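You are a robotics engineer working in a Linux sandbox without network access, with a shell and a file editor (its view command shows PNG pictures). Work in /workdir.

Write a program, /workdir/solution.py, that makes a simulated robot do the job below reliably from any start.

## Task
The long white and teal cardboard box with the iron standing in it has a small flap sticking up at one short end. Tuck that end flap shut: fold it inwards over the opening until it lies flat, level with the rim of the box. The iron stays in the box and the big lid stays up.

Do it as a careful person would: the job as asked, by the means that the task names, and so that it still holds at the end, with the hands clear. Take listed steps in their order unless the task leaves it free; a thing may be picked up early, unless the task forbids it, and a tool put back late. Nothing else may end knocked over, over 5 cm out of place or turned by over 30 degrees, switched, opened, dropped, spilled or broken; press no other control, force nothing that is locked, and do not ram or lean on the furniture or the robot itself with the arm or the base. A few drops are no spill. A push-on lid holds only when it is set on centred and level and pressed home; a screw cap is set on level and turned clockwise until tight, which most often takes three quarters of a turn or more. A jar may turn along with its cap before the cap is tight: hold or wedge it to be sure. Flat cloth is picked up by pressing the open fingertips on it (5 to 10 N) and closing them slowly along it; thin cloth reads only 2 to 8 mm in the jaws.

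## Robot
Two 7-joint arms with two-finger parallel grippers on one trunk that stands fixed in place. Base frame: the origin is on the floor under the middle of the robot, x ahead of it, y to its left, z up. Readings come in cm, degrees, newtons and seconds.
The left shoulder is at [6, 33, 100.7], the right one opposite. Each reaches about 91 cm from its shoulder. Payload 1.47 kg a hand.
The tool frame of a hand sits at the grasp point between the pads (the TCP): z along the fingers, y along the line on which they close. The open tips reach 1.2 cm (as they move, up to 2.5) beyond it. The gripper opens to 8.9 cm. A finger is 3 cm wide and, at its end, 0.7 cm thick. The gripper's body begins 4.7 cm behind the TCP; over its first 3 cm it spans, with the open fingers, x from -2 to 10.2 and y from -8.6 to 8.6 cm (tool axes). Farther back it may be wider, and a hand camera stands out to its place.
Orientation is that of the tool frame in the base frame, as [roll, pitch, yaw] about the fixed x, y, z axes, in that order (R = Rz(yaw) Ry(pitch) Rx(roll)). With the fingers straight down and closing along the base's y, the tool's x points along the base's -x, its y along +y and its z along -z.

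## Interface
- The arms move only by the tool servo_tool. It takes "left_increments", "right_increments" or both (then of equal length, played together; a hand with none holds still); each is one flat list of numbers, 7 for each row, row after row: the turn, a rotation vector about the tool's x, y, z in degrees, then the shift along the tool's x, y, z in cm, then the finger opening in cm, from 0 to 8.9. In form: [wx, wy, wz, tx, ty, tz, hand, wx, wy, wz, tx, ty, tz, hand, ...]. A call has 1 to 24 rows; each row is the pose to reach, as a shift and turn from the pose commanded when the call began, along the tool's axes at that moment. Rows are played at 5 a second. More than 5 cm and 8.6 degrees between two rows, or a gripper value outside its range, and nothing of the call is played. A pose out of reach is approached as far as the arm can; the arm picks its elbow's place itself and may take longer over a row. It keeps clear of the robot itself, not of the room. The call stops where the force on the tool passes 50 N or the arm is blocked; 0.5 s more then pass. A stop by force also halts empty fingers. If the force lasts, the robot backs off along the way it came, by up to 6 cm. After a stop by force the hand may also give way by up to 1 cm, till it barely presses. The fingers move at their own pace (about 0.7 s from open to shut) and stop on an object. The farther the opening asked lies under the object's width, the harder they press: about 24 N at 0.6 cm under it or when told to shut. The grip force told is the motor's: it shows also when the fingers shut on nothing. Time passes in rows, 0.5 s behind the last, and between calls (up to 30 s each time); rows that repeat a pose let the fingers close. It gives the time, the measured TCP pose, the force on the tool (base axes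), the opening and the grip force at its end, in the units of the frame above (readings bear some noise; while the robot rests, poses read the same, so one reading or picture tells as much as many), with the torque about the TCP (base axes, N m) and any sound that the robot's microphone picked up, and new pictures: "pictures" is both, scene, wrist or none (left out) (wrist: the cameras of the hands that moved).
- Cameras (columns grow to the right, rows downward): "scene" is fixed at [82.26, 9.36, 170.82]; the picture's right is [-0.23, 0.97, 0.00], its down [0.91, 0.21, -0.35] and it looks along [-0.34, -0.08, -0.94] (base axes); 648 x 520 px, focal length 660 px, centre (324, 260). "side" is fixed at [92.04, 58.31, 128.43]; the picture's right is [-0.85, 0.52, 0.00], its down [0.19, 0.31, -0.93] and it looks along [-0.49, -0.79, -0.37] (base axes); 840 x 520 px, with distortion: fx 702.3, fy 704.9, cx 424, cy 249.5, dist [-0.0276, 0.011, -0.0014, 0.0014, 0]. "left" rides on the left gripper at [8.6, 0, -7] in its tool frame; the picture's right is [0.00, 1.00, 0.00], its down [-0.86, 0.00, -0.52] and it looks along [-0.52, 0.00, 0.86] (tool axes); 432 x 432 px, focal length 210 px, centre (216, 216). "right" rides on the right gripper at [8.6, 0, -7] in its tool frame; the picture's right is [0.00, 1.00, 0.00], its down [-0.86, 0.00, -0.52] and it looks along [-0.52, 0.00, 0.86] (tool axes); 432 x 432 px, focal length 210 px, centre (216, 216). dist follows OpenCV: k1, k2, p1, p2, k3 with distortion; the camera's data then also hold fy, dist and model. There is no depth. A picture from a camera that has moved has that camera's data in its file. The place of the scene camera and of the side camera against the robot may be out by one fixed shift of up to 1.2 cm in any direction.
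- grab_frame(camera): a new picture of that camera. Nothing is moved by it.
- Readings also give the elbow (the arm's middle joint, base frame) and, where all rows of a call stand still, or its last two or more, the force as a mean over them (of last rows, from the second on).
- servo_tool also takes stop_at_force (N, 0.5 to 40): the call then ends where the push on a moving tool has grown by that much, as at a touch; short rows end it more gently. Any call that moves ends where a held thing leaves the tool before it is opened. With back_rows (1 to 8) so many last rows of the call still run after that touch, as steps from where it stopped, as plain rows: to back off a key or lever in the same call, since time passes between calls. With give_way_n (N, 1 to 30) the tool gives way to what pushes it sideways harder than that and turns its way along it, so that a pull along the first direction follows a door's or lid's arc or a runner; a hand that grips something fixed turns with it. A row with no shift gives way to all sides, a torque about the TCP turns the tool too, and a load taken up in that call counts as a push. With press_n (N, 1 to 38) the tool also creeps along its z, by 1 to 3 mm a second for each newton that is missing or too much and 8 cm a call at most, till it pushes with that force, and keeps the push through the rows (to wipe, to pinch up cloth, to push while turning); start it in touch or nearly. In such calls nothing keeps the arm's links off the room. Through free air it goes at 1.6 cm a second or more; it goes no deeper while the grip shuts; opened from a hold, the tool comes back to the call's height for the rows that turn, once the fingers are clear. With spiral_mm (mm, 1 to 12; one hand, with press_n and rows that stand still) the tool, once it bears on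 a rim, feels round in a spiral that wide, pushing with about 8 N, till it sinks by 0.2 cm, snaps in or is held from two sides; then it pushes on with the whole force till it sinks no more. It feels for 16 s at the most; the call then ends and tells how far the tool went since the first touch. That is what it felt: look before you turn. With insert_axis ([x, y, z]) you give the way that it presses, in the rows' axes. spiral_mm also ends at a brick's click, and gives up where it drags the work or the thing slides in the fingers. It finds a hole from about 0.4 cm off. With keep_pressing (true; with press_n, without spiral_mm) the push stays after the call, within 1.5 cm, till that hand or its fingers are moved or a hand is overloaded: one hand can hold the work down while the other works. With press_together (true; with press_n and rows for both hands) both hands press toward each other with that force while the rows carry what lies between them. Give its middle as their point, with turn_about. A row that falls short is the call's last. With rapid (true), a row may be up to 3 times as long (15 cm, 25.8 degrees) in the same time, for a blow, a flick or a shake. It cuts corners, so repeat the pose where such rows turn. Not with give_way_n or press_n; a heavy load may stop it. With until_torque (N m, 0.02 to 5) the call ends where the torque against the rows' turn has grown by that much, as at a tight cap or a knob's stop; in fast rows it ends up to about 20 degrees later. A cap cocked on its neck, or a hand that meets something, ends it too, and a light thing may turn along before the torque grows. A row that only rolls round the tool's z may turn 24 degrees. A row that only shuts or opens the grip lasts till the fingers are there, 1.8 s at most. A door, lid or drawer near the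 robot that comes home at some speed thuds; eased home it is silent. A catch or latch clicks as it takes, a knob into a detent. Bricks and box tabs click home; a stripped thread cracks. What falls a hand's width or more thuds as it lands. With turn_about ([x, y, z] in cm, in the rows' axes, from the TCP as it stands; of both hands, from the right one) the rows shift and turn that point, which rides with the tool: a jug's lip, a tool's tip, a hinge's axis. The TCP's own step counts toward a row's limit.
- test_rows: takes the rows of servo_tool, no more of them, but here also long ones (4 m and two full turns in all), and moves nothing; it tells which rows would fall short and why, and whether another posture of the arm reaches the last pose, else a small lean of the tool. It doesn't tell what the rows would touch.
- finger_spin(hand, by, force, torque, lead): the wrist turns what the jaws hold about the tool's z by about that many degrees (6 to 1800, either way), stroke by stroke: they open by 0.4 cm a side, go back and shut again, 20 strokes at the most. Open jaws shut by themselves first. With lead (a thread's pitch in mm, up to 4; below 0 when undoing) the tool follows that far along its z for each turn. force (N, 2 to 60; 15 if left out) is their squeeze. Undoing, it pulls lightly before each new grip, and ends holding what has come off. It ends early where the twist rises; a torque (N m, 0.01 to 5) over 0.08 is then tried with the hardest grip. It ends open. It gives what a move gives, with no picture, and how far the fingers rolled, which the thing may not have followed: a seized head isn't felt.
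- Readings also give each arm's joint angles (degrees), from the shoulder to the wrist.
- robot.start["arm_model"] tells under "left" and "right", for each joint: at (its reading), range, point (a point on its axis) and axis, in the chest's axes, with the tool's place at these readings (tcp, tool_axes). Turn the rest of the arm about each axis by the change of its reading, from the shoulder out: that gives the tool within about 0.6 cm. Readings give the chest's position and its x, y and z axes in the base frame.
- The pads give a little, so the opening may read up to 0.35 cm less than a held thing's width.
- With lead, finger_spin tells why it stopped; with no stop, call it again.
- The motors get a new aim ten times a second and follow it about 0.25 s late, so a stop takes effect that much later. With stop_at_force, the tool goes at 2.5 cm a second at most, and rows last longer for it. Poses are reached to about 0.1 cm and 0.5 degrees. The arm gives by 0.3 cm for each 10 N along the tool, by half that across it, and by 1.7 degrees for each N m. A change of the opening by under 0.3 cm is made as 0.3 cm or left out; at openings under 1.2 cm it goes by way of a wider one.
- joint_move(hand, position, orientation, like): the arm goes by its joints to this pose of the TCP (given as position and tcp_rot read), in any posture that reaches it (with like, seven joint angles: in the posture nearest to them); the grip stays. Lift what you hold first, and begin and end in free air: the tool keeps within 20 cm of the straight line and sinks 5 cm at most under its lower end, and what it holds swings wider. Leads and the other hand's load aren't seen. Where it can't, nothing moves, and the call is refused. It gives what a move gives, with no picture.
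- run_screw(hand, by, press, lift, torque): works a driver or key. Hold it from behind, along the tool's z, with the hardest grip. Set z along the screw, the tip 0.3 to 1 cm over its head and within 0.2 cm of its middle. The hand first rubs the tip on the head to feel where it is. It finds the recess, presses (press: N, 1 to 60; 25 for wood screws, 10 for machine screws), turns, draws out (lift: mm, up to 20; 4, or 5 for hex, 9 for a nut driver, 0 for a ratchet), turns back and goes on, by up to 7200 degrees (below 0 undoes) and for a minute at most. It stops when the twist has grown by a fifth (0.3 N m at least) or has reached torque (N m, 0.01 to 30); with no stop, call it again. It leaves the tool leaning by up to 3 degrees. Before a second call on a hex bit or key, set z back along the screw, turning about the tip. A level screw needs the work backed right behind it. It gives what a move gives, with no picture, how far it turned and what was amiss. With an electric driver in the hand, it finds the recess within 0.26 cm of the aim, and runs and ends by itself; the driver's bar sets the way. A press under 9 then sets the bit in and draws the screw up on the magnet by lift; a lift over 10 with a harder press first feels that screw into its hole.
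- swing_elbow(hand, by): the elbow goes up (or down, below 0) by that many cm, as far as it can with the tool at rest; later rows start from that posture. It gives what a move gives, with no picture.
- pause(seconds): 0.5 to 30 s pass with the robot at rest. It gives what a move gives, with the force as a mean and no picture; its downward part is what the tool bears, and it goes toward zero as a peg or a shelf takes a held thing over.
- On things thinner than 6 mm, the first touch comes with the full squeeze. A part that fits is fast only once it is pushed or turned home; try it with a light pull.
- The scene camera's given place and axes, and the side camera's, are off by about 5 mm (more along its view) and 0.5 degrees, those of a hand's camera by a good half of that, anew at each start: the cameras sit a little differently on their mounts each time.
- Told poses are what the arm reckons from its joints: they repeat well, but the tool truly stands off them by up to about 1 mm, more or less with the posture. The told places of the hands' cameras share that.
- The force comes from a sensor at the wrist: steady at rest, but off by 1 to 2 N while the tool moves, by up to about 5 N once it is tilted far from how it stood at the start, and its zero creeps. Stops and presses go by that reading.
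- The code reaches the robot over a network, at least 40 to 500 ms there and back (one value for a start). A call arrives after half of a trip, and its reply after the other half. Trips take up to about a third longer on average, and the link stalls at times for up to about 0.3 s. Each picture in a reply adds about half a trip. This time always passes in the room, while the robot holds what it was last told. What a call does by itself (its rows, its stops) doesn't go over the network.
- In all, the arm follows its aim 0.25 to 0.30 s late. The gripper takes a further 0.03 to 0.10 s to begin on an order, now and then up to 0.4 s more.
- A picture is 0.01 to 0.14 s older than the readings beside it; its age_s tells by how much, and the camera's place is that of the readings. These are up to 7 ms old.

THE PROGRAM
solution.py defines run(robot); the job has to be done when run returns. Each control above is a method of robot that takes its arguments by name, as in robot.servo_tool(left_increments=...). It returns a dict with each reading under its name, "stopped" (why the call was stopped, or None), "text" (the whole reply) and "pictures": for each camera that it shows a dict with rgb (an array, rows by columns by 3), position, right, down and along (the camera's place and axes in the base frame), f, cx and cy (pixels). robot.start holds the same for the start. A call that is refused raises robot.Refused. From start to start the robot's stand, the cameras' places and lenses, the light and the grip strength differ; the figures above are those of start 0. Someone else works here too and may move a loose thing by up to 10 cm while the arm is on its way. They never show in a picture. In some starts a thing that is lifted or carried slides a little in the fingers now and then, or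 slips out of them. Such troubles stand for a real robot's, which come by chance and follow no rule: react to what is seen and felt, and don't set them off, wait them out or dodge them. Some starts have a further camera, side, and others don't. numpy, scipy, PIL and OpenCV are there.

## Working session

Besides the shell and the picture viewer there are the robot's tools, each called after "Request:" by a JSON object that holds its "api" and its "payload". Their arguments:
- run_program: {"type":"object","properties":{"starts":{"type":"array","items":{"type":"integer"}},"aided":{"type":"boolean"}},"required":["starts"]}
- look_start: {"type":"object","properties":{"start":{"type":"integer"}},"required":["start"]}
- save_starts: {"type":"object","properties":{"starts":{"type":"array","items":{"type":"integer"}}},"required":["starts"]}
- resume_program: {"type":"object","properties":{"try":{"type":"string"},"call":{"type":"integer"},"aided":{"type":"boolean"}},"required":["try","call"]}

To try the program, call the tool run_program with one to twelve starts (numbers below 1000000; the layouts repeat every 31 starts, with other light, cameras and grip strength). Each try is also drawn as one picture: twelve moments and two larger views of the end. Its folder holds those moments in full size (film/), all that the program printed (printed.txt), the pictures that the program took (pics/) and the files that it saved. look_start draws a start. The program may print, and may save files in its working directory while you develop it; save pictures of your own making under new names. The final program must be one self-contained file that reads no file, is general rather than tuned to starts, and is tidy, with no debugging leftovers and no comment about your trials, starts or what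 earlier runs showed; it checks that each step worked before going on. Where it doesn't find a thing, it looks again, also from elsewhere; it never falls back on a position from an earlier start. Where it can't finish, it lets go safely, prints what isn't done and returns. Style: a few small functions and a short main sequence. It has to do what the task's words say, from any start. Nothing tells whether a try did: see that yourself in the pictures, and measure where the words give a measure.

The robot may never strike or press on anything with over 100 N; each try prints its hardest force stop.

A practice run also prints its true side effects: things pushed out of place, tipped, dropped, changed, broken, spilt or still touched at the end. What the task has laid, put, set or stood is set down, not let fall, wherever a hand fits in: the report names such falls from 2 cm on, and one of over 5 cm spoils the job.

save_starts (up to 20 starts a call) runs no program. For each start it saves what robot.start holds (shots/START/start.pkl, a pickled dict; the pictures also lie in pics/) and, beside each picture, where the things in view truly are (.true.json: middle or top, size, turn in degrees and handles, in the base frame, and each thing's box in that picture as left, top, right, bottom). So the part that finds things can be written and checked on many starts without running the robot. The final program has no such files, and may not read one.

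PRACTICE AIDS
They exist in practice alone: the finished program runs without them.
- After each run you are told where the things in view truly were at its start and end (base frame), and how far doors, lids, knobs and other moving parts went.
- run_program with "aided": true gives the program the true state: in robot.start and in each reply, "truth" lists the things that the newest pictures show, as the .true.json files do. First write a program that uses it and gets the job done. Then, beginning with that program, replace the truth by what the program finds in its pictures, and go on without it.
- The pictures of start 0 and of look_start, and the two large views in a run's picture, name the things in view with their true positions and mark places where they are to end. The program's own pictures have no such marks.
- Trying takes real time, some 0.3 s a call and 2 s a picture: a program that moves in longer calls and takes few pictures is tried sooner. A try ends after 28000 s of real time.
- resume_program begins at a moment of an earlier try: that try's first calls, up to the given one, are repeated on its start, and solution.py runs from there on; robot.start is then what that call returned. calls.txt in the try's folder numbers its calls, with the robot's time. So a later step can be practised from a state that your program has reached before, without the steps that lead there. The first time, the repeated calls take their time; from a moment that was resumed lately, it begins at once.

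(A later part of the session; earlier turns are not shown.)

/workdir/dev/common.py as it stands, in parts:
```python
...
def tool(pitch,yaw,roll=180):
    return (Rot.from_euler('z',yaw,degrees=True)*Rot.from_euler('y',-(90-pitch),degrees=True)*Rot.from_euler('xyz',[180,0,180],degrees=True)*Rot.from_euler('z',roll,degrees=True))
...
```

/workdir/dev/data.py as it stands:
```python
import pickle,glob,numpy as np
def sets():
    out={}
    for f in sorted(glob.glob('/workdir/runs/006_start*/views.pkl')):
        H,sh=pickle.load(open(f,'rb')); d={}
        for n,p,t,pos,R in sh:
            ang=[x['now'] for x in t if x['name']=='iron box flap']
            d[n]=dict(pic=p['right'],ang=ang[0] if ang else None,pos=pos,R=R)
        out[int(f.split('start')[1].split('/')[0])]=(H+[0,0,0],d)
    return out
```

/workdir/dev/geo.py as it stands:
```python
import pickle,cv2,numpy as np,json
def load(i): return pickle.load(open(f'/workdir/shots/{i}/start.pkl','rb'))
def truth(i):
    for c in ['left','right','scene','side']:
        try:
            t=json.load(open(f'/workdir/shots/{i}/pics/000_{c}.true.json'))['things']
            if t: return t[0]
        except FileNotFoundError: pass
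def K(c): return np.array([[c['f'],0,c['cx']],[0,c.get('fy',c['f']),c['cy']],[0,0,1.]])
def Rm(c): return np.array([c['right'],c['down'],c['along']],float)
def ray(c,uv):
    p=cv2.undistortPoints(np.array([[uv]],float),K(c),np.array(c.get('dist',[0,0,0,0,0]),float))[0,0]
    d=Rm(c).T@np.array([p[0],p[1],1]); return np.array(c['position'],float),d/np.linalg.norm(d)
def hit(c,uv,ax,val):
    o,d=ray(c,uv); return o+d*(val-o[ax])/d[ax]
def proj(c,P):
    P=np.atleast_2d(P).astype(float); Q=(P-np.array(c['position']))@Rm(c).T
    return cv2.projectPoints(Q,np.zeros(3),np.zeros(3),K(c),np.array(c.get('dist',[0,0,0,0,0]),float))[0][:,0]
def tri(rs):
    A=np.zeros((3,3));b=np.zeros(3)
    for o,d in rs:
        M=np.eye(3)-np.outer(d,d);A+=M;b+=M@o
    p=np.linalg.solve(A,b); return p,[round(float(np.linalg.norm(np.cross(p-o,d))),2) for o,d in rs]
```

View /workdir/dev/m.png

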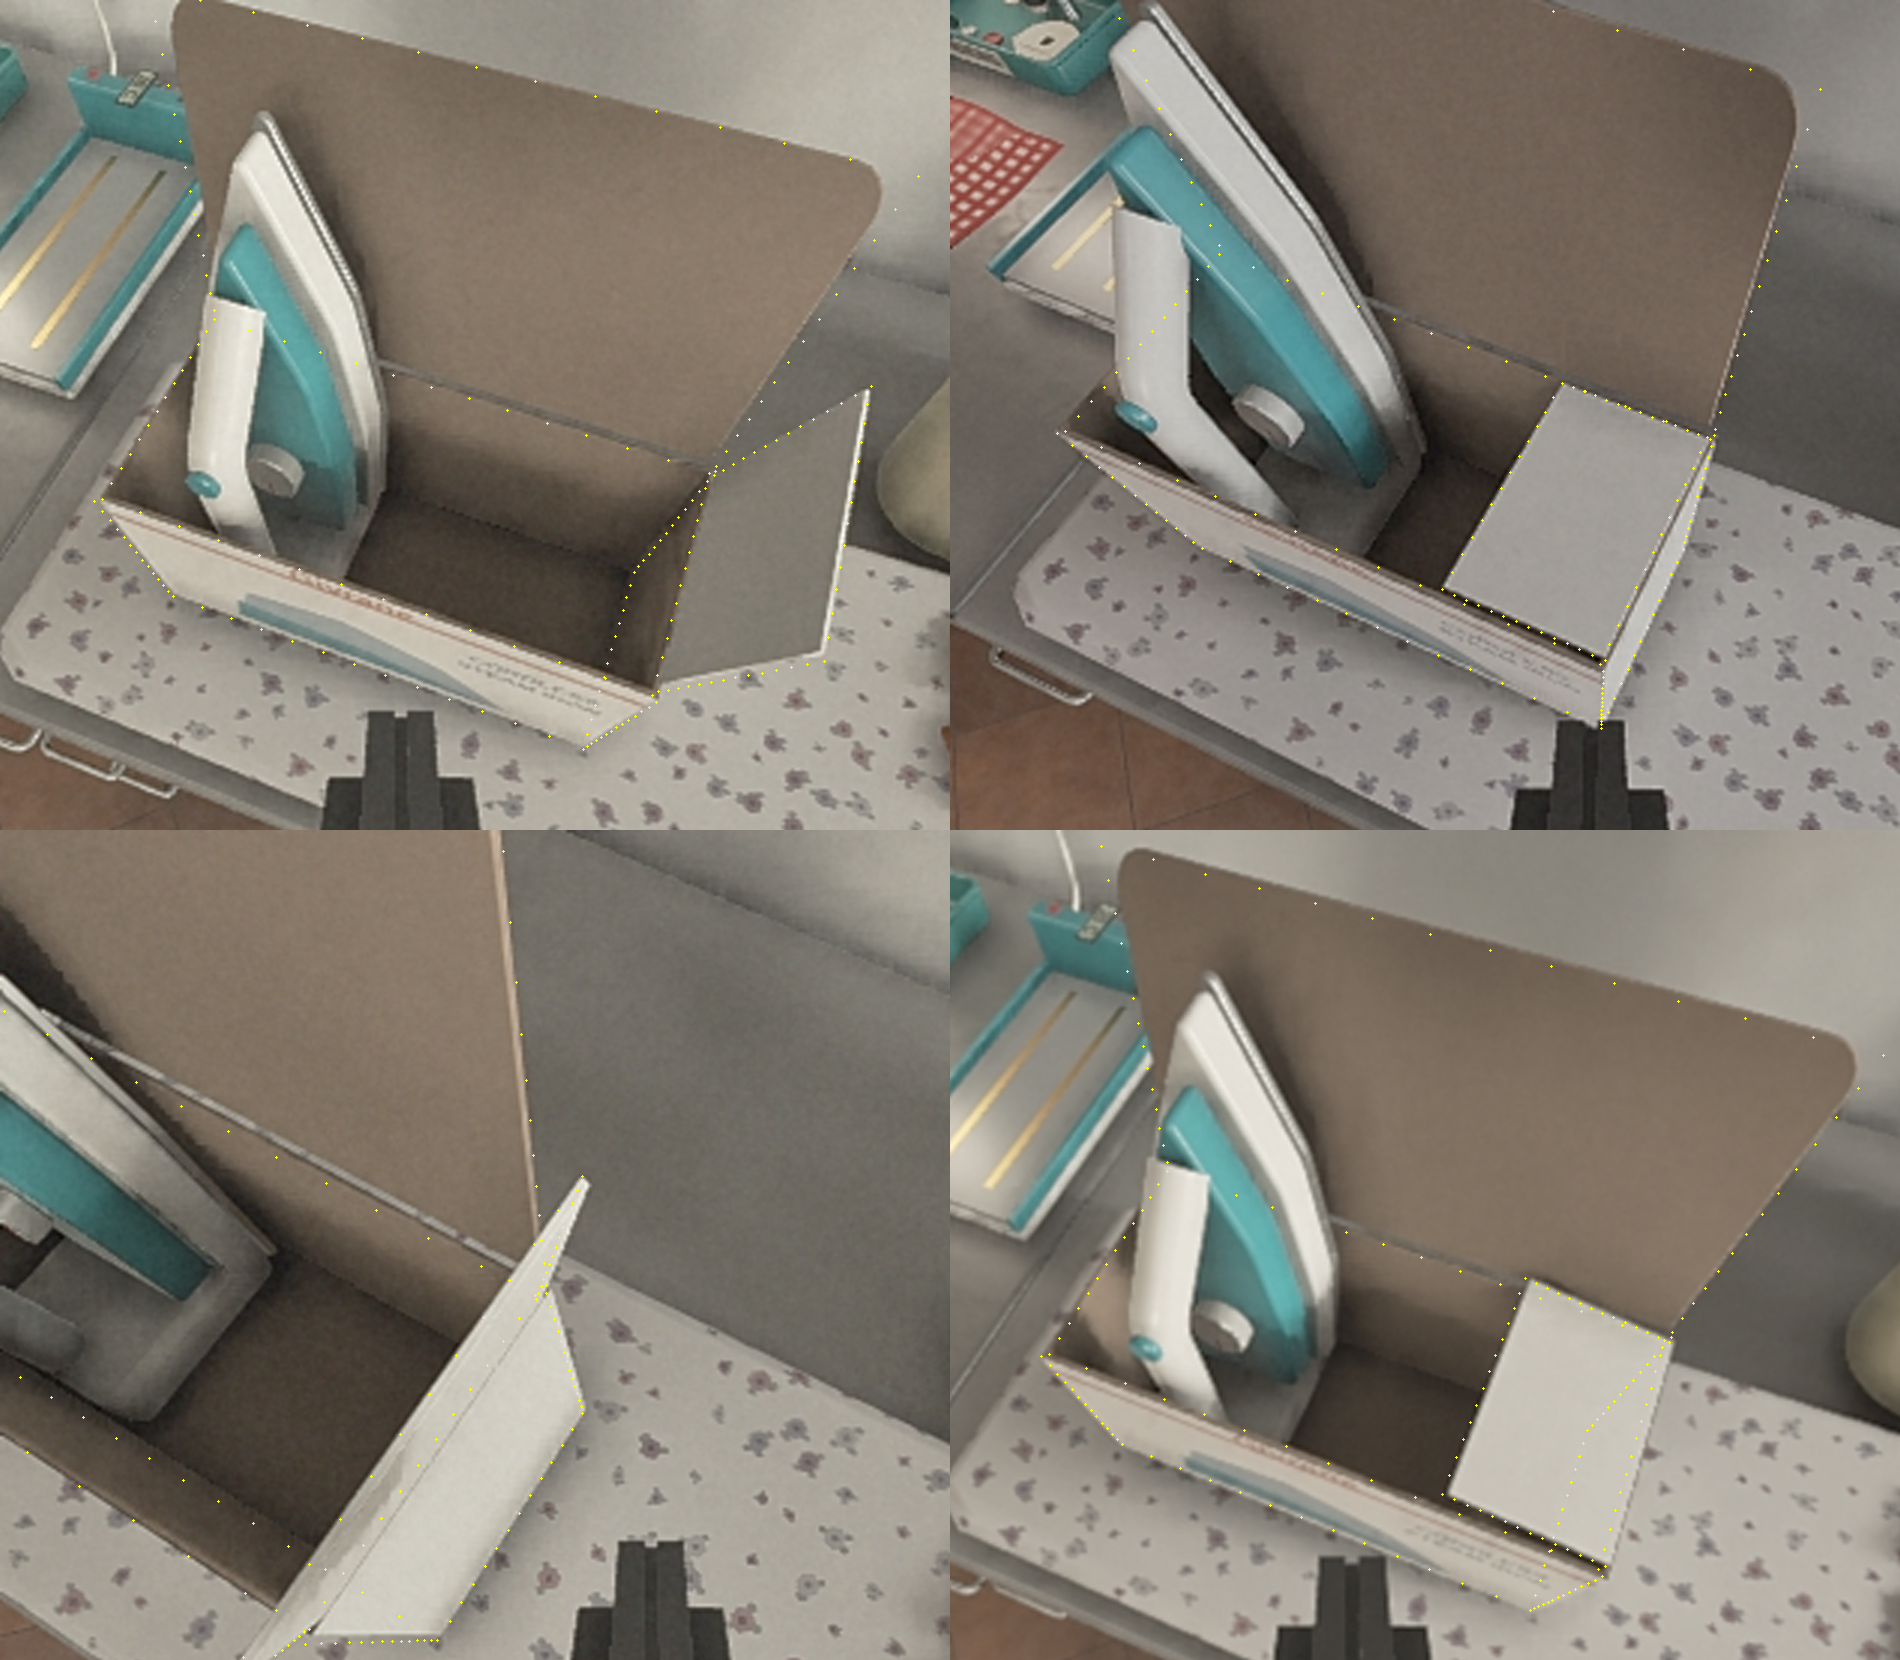

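```bash
cd /workdir/dev; cat > vision.py <<'E'
import itertools

import cv2
import numpy as np

# The box in its own frame (cm): origin at the middle of the flap's hinge, x across
# the box towards the lid, y along it towards the iron, z up. A "state" is the array
# [x, y, z, yaw, lid angle, flap angle]; both angles are 0 when shut.
X, Y, Z, YAW, LID, FLAP = range(6)
LENGTH, HALF_WIDTH, RIM = 32.8, 7.5, -0.2
LID_HINGE, LID_DEPTH, LID_CORNER, LID_UP = 7.7, 15.0, 2.2, 100.0
FLAP_HALF_WIDTH, FLAP_DEPTH, FLAP_WIDEST = 6.8, 9.0, 150.0
PIECES = {"body": (6, 2, 1), "lid": (2, 5, 2), "flap": (2, 4, 2)}


def in_base(states, x, y, z):
    """Points of the box's frame in the base frame, for one state or many."""
    yaw = np.radians(states[..., YAW])
    c, s = np.cos(yaw), np.sin(yaw)
    return states[..., :3] + np.stack([c * x - s * y, s * x + c * y, z + 0 * c], axis=-1)


def outline(states, part):
    """Edges of a part as (start, end, pieces); seen from the robot, the part is on their left."""
    def p(x, y, z):
        return in_base(states, x, y, z)

    if part == "body":
        near = p(-HALF_WIDTH, 0, RIM)
        far = p(-HALF_WIDTH, LENGTH, RIM)
        return [(far, near, 6), (near, p(HALF_WIDTH, 0, RIM), 2), (p(-3, LENGTH, RIM), far, 1)]
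    if part == "lid":
        a = np.radians(states[..., LID])

        def lid(y, r):
            return p(LID_HINGE - r * np.cos(a), y, r * np.sin(a))

        side = LID_DEPTH - LID_CORNER
        return [(lid(0.2, 0), lid(0.2, side), 3),
                (lid(LID_CORNER, LID_DEPTH), lid(LENGTH - LID_CORNER, LID_DEPTH), 5),
                (lid(LENGTH - 0.2, side), lid(LENGTH - 0.2, 0), 2)]
    a = np.radians(states[..., FLAP])
    y, z, w = FLAP_DEPTH * np.cos(a), FLAP_DEPTH * np.sin(a) + 0.1, FLAP_HALF_WIDTH
    return [(p(w, 0, 0.1), p(w, y, z), 2), (p(w, y, z), p(-w, y, z), 4), (p(-w, y, z), p(-w, 0, 0.1), 2)]


class View:
    """A hand camera's picture, in log colours so that gain and colour cast drop out of contrasts."""

    def __init__(self, picture):
        self.origin = np.asarray(picture["position"], float)
        self.axes = np.array([picture["right"], picture["down"], picture["along"]], float)
        self.focal, self.centre = picture["f"], np.array([picture["cx"], picture["cy"]]) - 0.5
        r, g, b = np.moveaxis(np.log(picture["rgb"].astype(np.float32) + 12), 2, 0)
        self.colours = np.dstack([(r + g + b) / 3, 2 * (r - b)])
        self.blurred = {}

    def project(self, points):
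        q = (points - self.origin) @ self.axes.T
        return (self.focal * q[..., :2] / np.maximum(q[..., 2:], 1.0) + self.centre).astype(np.float32)

    def shows(self, pixels):
        """Whether pixels lie in the picture and off the wedge that the shut fingers cover."""
        across, down = np.moveaxis(pixels - self.centre, -1, 0)
        hidden = (down > 0.1 * self.focal) & (np.abs(across) < 0.8 * down)
        return (np.abs(across) < self.centre[0] - 3) & (np.abs(down) < self.centre[1] - 3) & ~hidden

    def sample(self, pixels, blur):
        if blur not in self.blurred:
            self.blurred[blur] = cv2.GaussianBlur(self.colours, (0, 0), blur)
        return cv2.remap(self.blurred[blur], pixels, None, cv2.INTER_LINEAR, borderMode=cv2.BORDER_REPLICATE)

    def support(self, states, part, blur):
        """For each state and piece of the part's edges: its sharpness (0 to 1), and if it is in view."""
        sharp, shown = [], []
        for start, end, pieces in outline(states, part):
            a, b = self.project(start)[:, None], self.project(end)[:, None]
            length = np.linalg.norm(b - a, axis=-1, keepdims=True) + 1e-3
            left = blur * (b - a)[..., ::-1] * np.float32([1, -1]) / length
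            pixels = a + (b - a) * (np.arange(4 * pieces, dtype=np.float32)[:, None] + 0.5) / (4 * pieces)
            step = self.sample(pixels + left, blur) - self.sample(pixels - left, blur)
            lighter, browner = np.moveaxis(step.reshape(len(states), pieces, 4, 2).mean(axis=2), -1, 0)
            contrast = np.hypot(lighter, browner) if part == "flap" else np.maximum(browner - lighter, 0)
            seen = self.shows(pixels[:, 2::4])
            sharp.append(seen * contrast / (contrast + 0.25))
            shown.append(seen)
        return np.hstack(sharp), np.hstack(shown)


def score(views, states, parts, blur):
    return sum(view.support(states, part, blur)[0].sum(axis=1) for view in views for part in parts) / len(views)


def climb(views, state, parts, steps, blurs):
    """Hill-climb the state; steps is the stride of each of its entries per pixel of blur."""
    moves = np.array(list(itertools.product(*[(0, -s, s) if s else (0,) for s in steps])))
    for blur in blurs:
        for stride in (blur, blur / 2):
            for _ in range(8):
                best = np.argmax(score(views, state + stride * moves, parts, blur))
                state = state + stride * moves[best]
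                if best == 0:
                    break
    return state


def refine(views, state):
    state = climb(views, state, ("body", "lid"), (0.15, 0.15, 0.15, 0.6, 0, 0), (6, 3))
    states = np.tile(state, (int(FLAP_WIDEST) + 1, 1))
    states[:, FLAP] = np.arange(len(states))
    state = states[np.argmax(score(views, states, ("flap",), 2))]
    return climb(views, state, ("body", "lid", "flap"), (0.1, 0.1, 0.1, 0.3, 0.5, 0.8), (2, 1))


def search(views, count=8):
    grid = np.meshgrid(np.arange(56, 105, 2.), np.arange(-36, 37, 2.), np.arange(75, 106, 3.),
                       np.arange(-40, 41, 8.), LID_UP, 90.)
    states = np.stack(grid, axis=-1).reshape(-1, 6)
    scores = np.concatenate([score(views, chunk, ("body", "lid"), 5) for chunk in np.array_split(states, 20)])
    found = []
    for _ in range(count):
        state = states[np.argmax(scores)]
        found.append((scores.max(), refine(views, state)))
        scores[(np.abs(states - state)[:, :4] < (5, 5, 7, 17)).all(axis=1)] = 0
    return found


def quality(view, state, parts):
    sharp, shown = map(np.hstack, zip(*[view.support(state[None], part, 1) for part in parts]))
    return sharp.sum() / max(shown.sum(), 1), shown.mean()
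E
cat > t2.py <<'E'
from data import *; from vision import *; import time
np.set_printoptions(precision=2,suppress=True,linewidth=200)
S=sets()
for k,(H,d) in S.items():
    vs=[View(d[n]['pic']) for n in ('S1','S2')]
    t=time.process_time(); f=search(vs,6); t=time.process_time()-t
    T=np.r_[H,0,100,110]
    fs=[(float(score(vs,s[None],('body','lid','flap'),1)[0]),c,s) for c,s in f]
    b=max(fs,key=lambda x:x[0]); wrong=[x for x in fs if np.abs(x[2]-T)[:3].max()>2]
    print(k,'%.1fs'%t,b[2]-T,'best %.1f'%b[0],'coarse',np.array([x[1] for x in fs]),'fine',np.array([x[0] for x in fs]),'wrong',np.array([max([x[0] for x in wrong],default=0)]),np.array([quality(v,b[2],('body','lid'))[0] for v in vs]))
E
python3 t2.py
```

```text
0 3.5s [ 0.42  0.45 -0.22 -0.1   1.5   1.4 ] best 14.7 coarse [10.46  8.37  7.73  7.66  7.55  7.41] fine [14.68 10.09 10.67  7.33 14.7  10.09] wrong [10.67] [0.56 0.54]
1 3.8s [0.55 0.53 0.15 0.35 4.25 0.6 ] best 13.5 coarse [10.72  8.33  8.17  8.08  7.72  7.35] fine [13.25 13.53 10.78 10.22 10.21  8.46] wrong [10.78] [0.47 0.5 ]
11 3.6s [ 0.1  -0.05 -0.05 -0.1  -0.75 -1.  ] best 13.4 coarse [10.72  8.16  8.11  7.96  7.84  7.69] fine [13.38  8.5  13.39  9.42  7.58  8.35] wrong [9.42] [0.46 0.49]
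22 3.5s [ 0.2   0.08 -0.43  0.15  1.   -1.2 ] best 14.2 coarse [11.22  8.44  8.37  8.25  7.54  7.37] fine [14.22 10.12 14.22 10.94 10.12  6.99] wrong [10.94] [0.5  0.57]
3 3.6s [ 0.38  0.17 -0.58 -0.    0.75  1.2 ] best 16.8 coarse [11.55  9.1   8.59  8.44  8.33  8.05] fine [16.79 12.08  8.75 12.04  7.87 16.79] wrong [12.08] [0.63 0.63]
40 4.2s [-0.05  0.42 -0.02 -0.45  0.75  2.  ] best 15.6 coarse [10.55  8.64  8.61  7.86  7.65  7.65] fine [15.57  9.19 11.3   6.8  11.3   7.46] wrong [11.3] [0.59 0.56]
53 4.2s [-0.03  0.62  0.25 -0.25  0.5  -0.  ] best 13.9 coarse [11.15  8.44  8.14  8.11  7.42  7.39] fine [13.89  9.81  8.11 13.9  10.07  7.15] wrong [10.07] [0.5  0.54]
65 3.7s [ 0.08  0.22  0.05 -0.3   0.25  1.6 ] best 15.7 coarse [10.73  8.53  8.37  7.87  7.83  7.66] fine [15.72 11.37  8.25  6.99 11.35  9.96] wrong [11.37] [0.59 0.58]
77 4.5s [ 0.12  0.55 -0.27 -0.45  0.75  1.2 ] best 14.8 coarse [10.85  8.7   8.52  7.98  7.89  7.84] fine [14.79  8.11 10.59  7.47  7.37 10.57] wrong [10.59] [0.56 0.56]
88 3.8s [ 0.18 -0.3   0.02 -0.35 -0.25 -2.  ] best 13.6 coarse [10.95  8.33  8.06  7.85  7.8   7.62] fine [13.58  9.74  8.   13.58  7.33  7.99] wrong [9.74] [0.47 0.51]
9 3.8s [ 0.6   0.7  -0.72 -0.4   1.    1.4 ] best 15.2 coarse [10.38  8.76  8.6   8.06  7.9   7.84] fine [15.22 11.44  8.18  7.25 15.22  7.28] wrong [11.44] [0.56 0.57]
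99 3.9s [0.27 0.88 0.28 0.2  1.25 2.  ] best 16.2 coarse [11.02  8.76  8.7   7.98  7.96  7.8 ] fine [16.23 11.89 10.53  6.85  7.36 16.24] wrong [11.89] [0.61 0.6 ]
```

```bash
cd /workdir/dev; cat > t3.py <<'E'
from data import *; from vision import *; import time
np.set_printoptions(precision=2,suppress=True,linewidth=200)
S=sets(); rng=np.random.default_rng(0)
for g in 'IMZ':
  E=[];Q=[];W=[];M=[]
  for k,(H,d) in S.items():
    vs=[View(d[g+n]['pic']) for n in '12']
    T=np.r_[H,0,100,d[g+'1']['ang']]
    s=refine(vs,T+np.r_[rng.uniform(-1,1,3),rng.uniform(-2,2),0,0]); E.append(s-T)
    Q.append([quality(v,s,(p,))[0] for v in vs for p in('body','lid','flap')])
    st=np.tile(s,(151,1)); st[:,5]=np.arange(151); sc=score(vs,st,('flap',),2)
    M.append((T[5],sc.max(),sc[np.abs(st[:,5]-T[5])>12].max()))
    w=[]
    for sh in [(0,3),(0,-3),(0,6),(0,-6),(0,10),(0,-10),(4,0),(-4,0),(8,0)]:
        s2=refine(vs,T+np.r_[sh,0,0,0,0]); ok=np.abs(s2-T)[:3].max()<1
        w.append(0 if ok else min(quality(v,s2,('body','lid'))[0] for v in vs))
    W.append(w)
  E=np.array(E);print(g,'mean',E.mean(0),'sd',E.std(0),'max',np.abs(E).max(0)); print(' flap err',E[:,5])
  print(' Q min',np.min(Q,0),'mean',np.mean(Q,0)); print(' margin',np.array(M).T); print(' wrong q',np.max(W,0))
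E
python3 t3.py
```

```text
I mean [ 0.15  0.27 -0.09 -0.1   1.19  0.73] sd [0.19 0.23 0.31 0.23 0.6  0.76] max [0.47 0.66 0.69 0.5  3.   2.8 ]
 flap err [ 0.8  0.2 -0.2  0.2  0.   1.2  2.8  1.2  0.4  1.   0.6  0.6]
 Q min [0.66 0.44 0.45 0.66 0.3  0.43] mean [0.69 0.53 0.51 0.7  0.4  0.55]
 margin [[110.   110.   110.   110.   110.   110.   110.   110.   110.   110.   110.   110.  ]
 [  3.77   4.14   3.9    3.72   4.37   4.24   3.62   4.21   4.06   3.83   4.33   4.12]
 [  1.94   2.32   2.27   2.11   2.24   2.21   2.36   2.28   2.24   2.57   2.04   2.36]]
 wrong q [0.   0.   0.   0.43 0.33 0.36 0.   0.   0.  ]
M mean [ 0.09 -0.01  0.04 -0.1   0.42  0.12] sd [0.22 0.24 0.36 0.23 1.3  1.1 ] max [0.48 0.38 0.6  0.51 4.25 2.4 ]
 flap err [-0.1 -0.4 -0.7  2.2  2.4 -1.  -0.5 -0.5 -0.9 -0.4  0.5  0.9]
 Q min [0.5  0.42 0.65 0.53 0.2  0.69] mean [0.54 0.48 0.72 0.61 0.38 0.72]
 margin [[ 5.7   7.4  16.5  16.8  61.    7.2  14.9   7.9  15.9  11.4   8.1  10.9 ]
 [ 5.97  6.07  6.03  6.06  5.99  6.17  6.02  6.04  5.95  5.87  5.96  6.11]
 [ 4.24  4.45  4.49  4.09  2.61  2.68  4.4   4.19  4.49  3.56  4.18  4.2 ]]
 wrong q [0.   0.42 0.39 0.42 0.42 0.42 0.   0.   0.3 ]
Z mean [ 0.07 -0.01  0.07 -0.1   0.29 -0.15] sd [0.19 0.25 0.35 0.2  0.66 0.58] max [0.49 0.49 0.65 0.38 1.75 1.2 ]
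 flap err [-0.4  0.   0.2  0.   1.2 -0.2 -0.4 -0.8 -1.2  0.4 -0.2 -0.4]
 Q min [0.49 0.41 0.64 0.45 0.25 0.65] mean [0.55 0.49 0.71 0.59 0.38 0.71]
 margin [[-0.   -0.   -0.   -0.   -0.   -0.   -0.   -0.   -0.   -0.   -0.   -0.  ]
 [ 5.78  5.84  5.7   5.77  5.81  5.94  5.66  5.82  5.56  5.56  5.72  5.94]
 [ 4.72  3.81  4.18  4.3   4.99  4.18  4.21  3.92  3.75  4.41  4.61  4.4 ]]
 wrong q [0.   0.4  0.47 0.4  0.47 0.4  0.   0.   0.19]
```

```bash
cd /workdir; cat > solution.py <<'E'
"""Fold the end flap of the iron's box flat with the shut fingertips of the right hand.

The hand's camera finds the box by fitting its outline to pairs of pictures. The fingertips
then follow an arc round the flap's hinge and ease the flap down until they feel its stop.
"""
import itertools

import cv2
import numpy as np
from scipy.spatial.transform import Rotation

# Lengths are in cm, angles in degrees. The box's frame has its origin at the middle of the
# flap's hinge, x across the box towards the lid, y along it towards the iron and z up.
# A box's state is [x, y, z, yaw, lid angle, flap angle]; lid and flap are shut at 0.
YAW, LID, FLAP = 3, 4, 5
LENGTH, HALF_WIDTH, RIM = 32.8, 7.5, -0.2
LID_HINGE, LID_DEPTH, LID_CORNER, LID_UP = 7.7, 15.0, 2.2, 100.0
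FLAP_HALF_WIDTH, FLAP_DEPTH, FLAP_WIDEST = 6.8, 9.0, 150
PARTS = ("body", "lid", "flap")

SHOULDER = np.array([6.0, -33.0])
WORKSPACE = np.array([80.0, 0.0, 90.0, 0.0]), (24, 36, 15, 40)  # middle and span of x, y, z, yaw
NEARBY = (12, 12, 3, 24)
FINGERTIP = np.array([-1.5, 0.0, 2.5])  # lower edge of the shut tips in the tool frame
PUSH_RADIUS = 6.5                       # from the hinge to where the tips bear on the flap
STANCES = ((45, -2.0), (35, -3.5), (25, -5.0))  # tool pitch and place on the hinge, by growing reach
FLAT = 3.0                              # largest flap angle that counts as level with the rim
MIN_FIT = 0.36
ROUNDS = 7


# ---------------------------------------------------------------- seeing

def in_base(states, x, y, z):
    """A point of the box's frame in the base frame, for one state or many."""
    yaw = np.radians(states[..., YAW])
    c, s = np.cos(yaw), np.sin(yaw)
    return states[..., :3] + np.stack(np.broadcast_arrays(c * x - s * y, s * x + c * y, z), axis=-1)


def outline(states, part):
    """A part's edges as (start, end, pieces); seen from the robot, brown card lies on their left."""
    if part == "body":
        near, far = (in_base(states, -HALF_WIDTH, y, RIM) for y in (0, LENGTH))
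        return [(far, near, 6), (near, in_base(states, HALF_WIDTH, 0, RIM), 2),
                (in_base(states, -HALF_WIDTH / 2, LENGTH, RIM), far, 1)]
    angle = np.radians(states[..., LID if part == "lid" else FLAP])
    c, s = np.cos(angle), np.sin(angle)
    if part == "lid":
        side = LID_DEPTH - LID_CORNER
        p = [in_base(states, LID_HINGE - r * c, y, r * s) for y, r in
             ((0.2, 0), (0.2, side), (LID_CORNER, LID_DEPTH), (LENGTH - LID_CORNER, LID_DEPTH),
              (LENGTH - 0.2, side), (LENGTH - 0.2, 0))]
        return [(p[0], p[1], 3), (p[2], p[3], 5), (p[4], p[5], 2)]
    p = [in_base(states, side * FLAP_HALF_WIDTH, r * c, r * s + 0.1) for side, r in
         ((1, 0), (1, FLAP_DEPTH), (-1, FLAP_DEPTH), (-1, 0))]
    return [(p[0], p[1], 2), (p[1], p[2], 4), (p[2], p[3], 2)]


class View:
    """A hand camera's picture as log lightness and brownness, so gain and cast drop out of contrasts."""

    def __init__(self, picture):
        self.origin = np.asarray(picture["position"], float)
        self.axes = np.array([picture["right"], picture["down"], picture["along"]], float)
        self.focal = picture["f"]
        self.centre = np.array([picture["cx"], picture["cy"]]) - 0.5
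        r, g, b = np.moveaxis(np.log(picture["rgb"].astype(np.float32) + 12), 2, 0)
        self.colours = np.dstack([(r + g + b) / 3, 2 * (r - b)])
        self.blurred = {}

    def project(self, points):
        q = (points - self.origin) @ self.axes.T
        return (self.focal * q[..., :2] / np.maximum(q[..., 2:], 1.0) + self.centre).astype(np.float32)

    def shows(self, pixels):
        """Whether pixels lie in the picture and off the wedge that the shut fingers cover."""
        across, down = np.moveaxis(pixels - self.centre, -1, 0)
        hidden = (down > 0.1 * self.focal) & (np.abs(across) < 0.8 * down)
        return (np.abs(across) < self.centre[0] - 3) & (np.abs(down) < self.centre[1] - 3) & ~hidden

    def sample(self, pixels, blur):
        if blur not in self.blurred:
            self.blurred[blur] = cv2.GaussianBlur(self.colours, (0, 0), blur)
        return cv2.remap(self.blurred[blur], pixels, None, cv2.INTER_LINEAR, borderMode=cv2.BORDER_REPLICATE)

    def support(self, states, part, blur):
        """For each state, how clearly (0 to 1) each piece of the part's outline shows as an edge."""
        clear = []
        for start, end, pieces in outline(states, part):
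            a, b = self.project(start)[:, None], self.project(end)[:, None]
            length = np.linalg.norm(b - a, axis=-1, keepdims=True) + 1e-3
            left = blur * (b - a)[..., ::-1] * np.float32([1, -1]) / length
            pixels = a + (b - a) * (np.arange(4 * pieces, dtype=np.float32)[:, None] + 0.5) / (4 * pieces)
            step = self.sample(pixels + left, blur) - self.sample(pixels - left, blur)
            lighter, browner = np.moveaxis(step.reshape(len(states), pieces, 4, 2).mean(axis=2), -1, 0)
            contrast = np.hypot(lighter, browner) if part == "flap" else np.maximum(browner - lighter, 0)
            clear.append(self.shows(pixels[:, 2::4]) * contrast / (contrast + 0.25))
        return np.hstack(clear)


def fit(views, states, parts, blur):
    """How well (0 to 1) each state explains the pictures."""
    chunks = np.array_split(states, len(states) // 5000 + 1)
    return np.concatenate([np.hstack([view.support(chunk, part, blur) for view in views for part in parts])
                           .mean(axis=1) for chunk in chunks])


def around(state, spans, strides):
    """A grid of states round the given one; spans and strides apply to its first entries."""
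    axes = [[value] for value in state]
    for i, (span, stride) in enumerate(zip(spans, strides)):
        axes[i] = state[i] + stride * np.arange(-(span // stride), span // stride + 1)
    return np.stack(np.meshgrid(*axes), axis=-1).reshape(-1, len(state))


def climb(views, state, parts, strides, blurs):
    """Hill-climb from coarse to fine; strides gives each entry's step per pixel of blur."""
    moves = np.array(list(itertools.product(*[(0, -s, s) if s else (0,) for s in strides])))
    for blur, share in itertools.product(blurs, (1, 0.5)):
        for _ in range(8):
            states = state + blur * share * moves
            best = np.argmax(fit(views, states, parts, blur))
            if best == 0:
                break
            state = states[best]
    return state


def refine(views, state):
    """Settle the box's place, try the flap at every angle, then settle everything together."""
    state = climb(views, state, ("body", "lid"), (0.15, 0.15, 0.15, 0.6, 0, 0), (6, 3))
    states = np.array([[*state[:FLAP], angle] for angle in range(FLAP_WIDEST + 1)])
    state = states[np.argmax(fit(views, states, ("flap",), 2))]
    return climb(views, state, PARTS, (0.1, 0.1, 0.1, 0.3, 0.5, 0.8), (2, 1))


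def locate(views, middle, spans):
    """The state of the box within spans of middle, or None unless every picture bears it out."""
    states = around([*middle[:LID], LID_UP, 0.0], spans, (2, 2, 3, 8))
    fits = fit(views, states, ("body", "lid"), 6)
    found = []
    for _ in range(6):
        state = states[np.argmax(fits)]
        found.append(refine(views, state))
        fits[(np.abs(states - state)[:, :LID] < (5, 5, 7, 17)).all(axis=1)] = 0
    box = found[np.argmax(fit(views, np.array(found), PARTS, 2))]
    return box if min(fit([view], box[None], PARTS, 2)[0] for view in views) > MIN_FIT else None


def still_there(view, box):
    """Whether the box fits this picture better where it was than anywhere it could have been moved to."""
    states = around(box, NEARBY[:2], (0.4, 0.4))
    return np.linalg.norm(states[np.argmax(fit([view], states, PARTS, 4))] - box) < 1.5


# ---------------------------------------------------------------- moving

def pointing(pitch, heading, roll=180):
    """Fingers pitched below level along a heading; a roll of 180 puts the camera on top."""
    return Rotation.from_euler("ZYZ", [heading, 90 + pitch, roll], degrees=True)


class Hand:
    """Moves one hand through poses, each a (position, rotation) of the TCP in the base frame."""

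    def __init__(self, robot, side, opening):
        self.robot, self.side, self.opening, self.reading = robot, side, opening, robot.start

    @property
    def pose(self):
        return (np.array(self.reading[f"{self.side}_position"]),
                Rotation.from_euler("xyz", self.reading[f"{self.side}_tcp_rot"], degrees=True))

    def rows(self, poses):
        here, turn = self.pose
        rows = [[*(turn.inv() * r).as_rotvec(degrees=True), *turn.inv().apply(p - here), self.opening]
                for p, r in poses]
        return {f"{self.side}_increments": np.ravel(rows).tolist()}

    def reaches(self, poses):
        return "fall short" not in self.robot.test_rows(**self.rows(poses))["text"]

    def move(self, poses, step=2.5, **options):
        """Go straight from pose to pose, step cm a row; False if stopped or short of the goal."""
        way = []
        for (p, r), (q, s) in zip([self.pose, *poses], poses):
            turn = (r.inv() * s).as_rotvec()
            count = int(max(np.linalg.norm(q - p) / step, np.degrees(np.linalg.norm(turn)) / 7)) + 1
            way += [(p + (q - p) * k, r * Rotation.from_rotvec(turn * k)) for k in np.arange(1, count + 1) / count]
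        for first in range(0, len(way), 24):
            part = way[first:first + 24]
            self.reading = self.robot.servo_tool(**self.rows(part), pictures="none", **options)
            if self.reading["stopped"] or np.linalg.norm(self.pose[0] - part[-1][0]) > 1.0:
                return False
        return True

    def shift(self, by, **options):
        here, turn = self.pose
        return self.move([(here + by, turn)], **options)

    def look(self):
        self.reading = self.robot.pause(seconds=0.5)
        return View(self.robot.grab_frame(camera=self.side)["pictures"][self.side])

    def look_from(self, places, rotation):
        """One view from each place, or from as near to it as the hand gets."""
        views = []
        for place in places:
            self.move([(np.array(place, float), rotation)])
            views.append(self.look())
        return views


# ---------------------------------------------------------------- the job

def get_ready(left, right):
    """Make room with the left hand; lift the right one and start rolling its camera to the top."""
    left.shift([0, max(0, 30 - left.pose[0][1]), 0])
    return (right.shift([0, 0, max(0, 120 - right.pose[0][2])])
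            and right.move([(np.array([54.0, -12.0, 122.0]), pointing(60, 10, roll=90))]))


def find_box(hand):
    """Search the space in front of the robot, from one pair of viewpoints after another."""
    for x, y, z, heading in ((60, -3, 122, 15), (60, 10, 128, 35), (60, -18, 126, 0), (52, -6, 114, 15)):
        views = hand.look_from([(x, y - 9, z), (x, y + 9, z)], pointing(40, heading))
        box = locate(views, *WORKSPACE)
        if box is not None:
            return box
    return None


def inspect(hand, box):
    """Measure the box afresh from close by, with the hand clear above it."""
    places = [in_base(box, -17, y, 20) for y in (10, -4)]
    return locate(hand.look_from(places, pointing(40, 20 + box[YAW] / 2)), box, NEARBY)


def plan_fold(hand, box):
    """Poses above the flap, beside it and along its arc, in the steepest stance within reach."""
    dx, dy = box[:2] - SHOULDER
    heading = np.clip(np.degrees(np.arctan2(dy, dx)), box[YAW] + 28, box[YAW] + 50)
    first = min(box[FLAP] + 35, 180)
    side = max(first, 100)
    for pitch, x in STANCES:
        rotation = pointing(pitch, heading)

        def tips_at(angle, radius):
            y, z = radius * np.cos(np.radians(angle)), radius * np.sin(np.radians(angle))
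            return in_base(box, x, y, z) - rotation.apply(FINGERTIP), rotation

        beside = tips_at(side, FLAP_DEPTH + 4)
        above = np.array([*beside[0][:2], box[2] + 19]), rotation
        arc = [tips_at(angle, PUSH_RADIUS) for angle in np.linspace(first, 13, 12)]
        if hand.reaches([above, beside, *arc, tips_at(-8, PUSH_RADIUS)]):
            return above, beside, arc
    return None


def press_flat(hand, box):
    """Ease the flap down to its stop; True if that is felt at the level of the rim."""
    hand.shift([0, 0, -2.8], step=0.06, stop_at_force=3)
    here, rotation = hand.pose
    height = here[2] + rotation.apply(FINGERTIP)[2] - box[2]
    print(f"press ended {height:+.2f} cm from the rim")
    return bool(hand.reading["stopped"]) and abs(height) < 1.2


def fold(hand, box):
    """One go at the flap; the hand ends clear above it. Returns what went wrong, or None."""
    plan = plan_fold(hand, box)
    if plan is None:
        return "the flap is out of reach"
    above, beside, arc = plan
    if not hand.move([above]):
        return "the hand did not get above the flap"
    trouble = None
    if not hand.move([beside], stop_at_force=6):
        trouble = "the hand did not get beside the flap"
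    elif not still_there(hand.look(), box):
        trouble = "the box has been moved"
    else:
        if not hand.move(arc, step=0.5, stop_at_force=10):
            trouble = "the flap did not give way"
        elif not press_flat(hand, box):
            trouble = "the flap's stop was not felt at the rim"
        hand.move([beside], step=1.5)
    hand.move([above])
    return trouble


def shut_flap(hand):
    """Look and fold in turn until the flap is seen to lie flat. Returns what is amiss, or None."""
    box, trouble = None, None
    for _ in range(ROUNDS):
        before = box if box is not None else find_box(hand)
        if before is None:
            return "the box was not found"
        box = inspect(hand, before)
        if box is None or np.linalg.norm(box[:3] - before[:3]) > 2.5:
            trouble = "the box was not where it had been seen"
        elif box[FLAP] < FLAT:
            print(f"Done: the flap lies at {box[FLAP]:.0f} degrees, the lid stands at {box[LID]:.0f}.")
            return None
        else:
            print(f"The flap stands at {box[FLAP]:.0f} degrees, its hinge at {box[:3].round(1)}.")
            trouble = fold(hand, box)
        if trouble:
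            print(f"Looking again: {trouble}.")
    return trouble or "the flap was not seen to stay flat"


def run(robot):
    left, right = Hand(robot, "left", 8.9), Hand(robot, "right", 0.0)
    try:
        trouble = shut_flap(right) if get_ready(left, right) else "the right hand could not move out"
    except robot.Refused as refusal:
        trouble = f"a move was refused ({refusal})"
        right.shift([0, 0, 10], stop_at_force=6)
    if trouble:
        print(f"The flap is not tucked shut: {trouble}.")
E
cd dev; cat > t4.py <<'E'
import sys; sys.path.insert(0,'/workdir')
from data import *; from solution import *; import time, common
np.set_printoptions(precision=2,suppress=True,linewidth=200)
for a in [(40,15,180),(60,10,90),(90,0,0)]: print((pointing(*a).inv()*common.tool(*a)).magnitude())
S=sets(); rng=np.random.default_rng(0)
for g in 'SIMZ':
  E=[];Q=[];t=time.process_time()
  for k,(H,d) in S.items():
    vs=[View(d[g+n]['pic']) for n in '12']
    T=np.r_[H,0,100,d[g+'1']['ang']]
    s=locate(vs,*WORKSPACE) if g=='S' else locate(vs,T+np.r_[rng.uniform(-10,10,2),rng.uniform(-1,1),rng.uniform(-15,15),0,0],NEARBY)
    if s is None: print('none',g,k); continue
    E.append(s-T); Q.append(min(fit([v],s[None],PARTS,2)[0] for v in vs))
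    if g=='I':
        v=View(d['E']['pic']); st=around(s,(12,12),(.4,.4)); f=fit([v],st,PARTS,4); far=np.linalg.norm(st-s,axis=1)>2
        print(k,'E shift',(st[f.argmax()]-s)[:2],'fit %.2f next %.2f'%(f.max(),f[far].max()),still_there(v,s),[still_there(v,s+np.r_[sh,0,0,0,0]) for sh in [(0,2.5),(0,-2.5),(3,0),(0,10),(-7,-7)]])
  E=np.array(E);print(g,'%.1fs'%((time.process_time()-t)/12),'mean',E.mean(0),'max',np.abs(E).max(0),'Q',np.array(Q))
E
python3 t4.py
```

```text
1.7806917469066052e-16
1.5202354861220294e-16
2.1211504774498138e-16
S 3.8s mean [ 0.24  0.36 -0.15 -0.12  1.02  0.62] max [0.58 0.82 0.73 0.45 4.25 2.  ] Q [0.55 0.5  0.52 0.54 0.64 0.57 0.54 0.59 0.58 0.54 0.59 0.6 ]
0 E shift [0.  0.4] fit 0.33 next 0.23 True [np.False_, np.False_, np.False_, np.False_, np.False_]
1 E shift [-0.4  0.4] fit 0.30 next 0.22 True [np.False_, np.False_, np.False_, np.False_, np.False_]
11 E shift [0.  0.4] fit 0.30 next 0.22 True [np.False_, np.False_, np.False_, np.False_, np.False_]
22 E shift [0.  0.4] fit 0.33 next 0.23 True [np.False_, np.False_, np.False_, np.False_, np.False_]
3 E shift [0.  0.4] fit 0.35 next 0.27 True [np.False_, np.False_, np.False_, np.False_, np.False_]
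40 E shift [0.  0.4] fit 0.34 next 0.24 True [np.False_, np.False_, np.False_, np.False_, np.False_]
53 E shift [0.  0.4] fit 0.31 next 0.23 True [np.False_, np.False_, np.False_, np.False_, np.False_]
65 E shift [0.  0.4] fit 0.34 next 0.22 True [np.False_, np.False_, np.False_, np.False_, np.False_]
77 E shift [0.  0.4] fit 0.33 next 0.26 True [np.False_, np.False_, np.False_, np.False_, np.False_]
88 E shift [-0.4  0.8] fit 0.33 next 0.24 True [np.False_, np.False_, np.False_, np.False_, np.False_]
9 E shift [0.  0.4] fit 0.34 next 0.25 True [np.False_, np.False_, np.False_, np.False_, np.False_]
99 E shift [0.  0.4] fit 0.31 next 0.24 True [np.False_, np.False_, np.False_, np.False_, np.False_]
I 2.1s mean [ 0.13  0.27 -0.09 -0.12  1.31  0.47] max [0.48 0.63 0.71 0.54 3.   1.4 ] Q [0.51 0.57 0.5  0.56 0.59 0.57 0.54 0.57 0.56 0.56 0.51 0.51]
M 2.0s mean [ 0.09  0.    0.04 -0.1   0.52  0.11] max [0.47 0.4  0.57 0.63 4.5  2.  ] Q [0.56 0.56 0.5  0.55 0.63 0.49 0.51 0.6  0.55 0.6  0.6  0.6 ]
Z 1.8s mean [ 0.07 -0.02  0.05 -0.05  0.48  0.08] max [0.49 0.43 0.7  0.5  2.   1.2 ] Q [0.58 0.52 0.53 0.61 0.6  0.51 0.5  0.49 0.48 0.57 0.6  0.58]
```

```bash
cd /workdir/dev; cat > t5.py <<'E'
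import sys; sys.path.insert(0,'/workdir')
from data import *; import solution as so; from solution import *; import time
from geo import proj
np.set_printoptions(precision=2,suppress=True,linewidth=200)
so.MIN_FIT=0
S=sets(); rng=np.random.default_rng(0)
def nobox(p,H):
    p=dict(p); P=proj(p,[H+np.array([x,y,z]) for x in(-9,12) for y in(-5,35) for z in(-14,16 if x>0 else 10)])
    m=np.zeros((432,432),'uint8'); cv2.fillConvexPoly(m,cv2.convexHull(P.astype('int32')),1)
    p['rgb']=cv2.inpaint(p['rgb'],m,3,cv2.INPAINT_TELEA); return p
def degrade(p,gain,blur,noise,cast,sat):
    p=dict(p); im=cv2.GaussianBlur(p['rgb'].astype('f'),(0,0),blur); g=im.mean(2,keepdims=True); im=(g+sat*(im-g))*gain*np.array(cast)
    p['rgb']=np.clip(im+rng.normal(0,noise,im.shape),0,255).astype('uint8'); return p
q=lambda vs,s:min(fit([v],s[None],PARTS,2)[0] for v in vs)
keys=list(S)[:6]
for g in 'SI':
    Q=[]
    for k in keys:
        H,d=S[k]; vs=[View(nobox(d[g+n]['pic'],H)) for n in '12']
        Q.append(q(vs,locate(vs,*WORKSPACE) if g=='S' else locate(vs,np.r_[H,0,0,0],NEARBY)))
    print('no box',g,np.array(Q))
for name,a in dict(dark=(.45,.5,5,(1,1,1),1),blur=(1,1.6,3,(1,1,1),.7),bright=(1.7,.8,3,(1.15,1,.8),1),blue=(.8,1,6,(.8,1,1.2),.8)).items():
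  for g in 'SIZ':
    Q=[];E=[]
    for k in keys:
        H,d=S[k]; vs=[View(degrade(d[g+n]['pic'],*a)) for n in '12']; T=np.r_[H,0,100,d[g+'1']['ang']]
        s=locate(vs,*WORKSPACE) if g=='S' else locate(vs,T+[1,1,.5,2,0,0],NEARBY); Q.append(q(vs,s)); E.append(s-T)
        if g=='I' and not still_there(View(degrade(d['E']['pic'],*a)),s): print('  still_there false',k)
    print(name,g,np.array(Q),np.abs(E).max(0))
E
python3 t5.py
```

```text
no box S [0.36 0.33 0.36 0.34 0.38 0.37]
no box I [0.17 0.11 0.12 0.17 0.15 0.21]
dark S [0.5  0.47 0.49 0.5  0.6  0.54] [0.37 0.45 0.85 0.55 1.75 2.6 ]
dark I [0.47 0.54 0.47 0.52 0.54 0.53] [0.43 0.38 0.47 0.35 2.   1.6 ]
dark Z [0.54 0.49 0.51 0.58 0.56 0.48] [0.27 0.25 0.65 0.35 2.   0.8 ]
blur S [0.47 0.45 0.43 0.47 0.56 0.49] [ 0.57  0.48  1.35  0.45 15.    1.8 ]
blur I [0.45 0.5  0.45 0.49 0.52 0.51] [0.47 0.4  0.45 0.2  2.   1.2 ]
blur Z [0.51 0.44 0.47 0.53 0.52 0.45] [0.43 0.27 0.6  0.45 1.5  1.6 ]
bright S [0.56 0.53 0.54 0.57 0.65 0.59] [0.55 0.5  0.63 0.6  4.5  2.  ]
bright I [0.52 0.61 0.51 0.59 0.59 0.57] [0.38 0.42 0.4  0.35 2.25 1.4 ]
bright Z [0.59 0.54 0.55 0.64 0.61 0.51] [0.38 0.25 0.52 0.6  1.5  1.8 ]
blue S [0.51 0.45 0.46 0.5  0.6  0.54] [0.53 0.53 2.42 0.7  6.75 8.6 ]
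blue I [0.48 0.54 0.48 0.51 0.56 0.54] [0.47 0.42 0.45 0.25 2.   1.4 ]
blue Z [0.55 0.48 0.5  0.57 0.54 0.49] [0.53 0.28 0.65 0.35 2.75 1.8 ]
```

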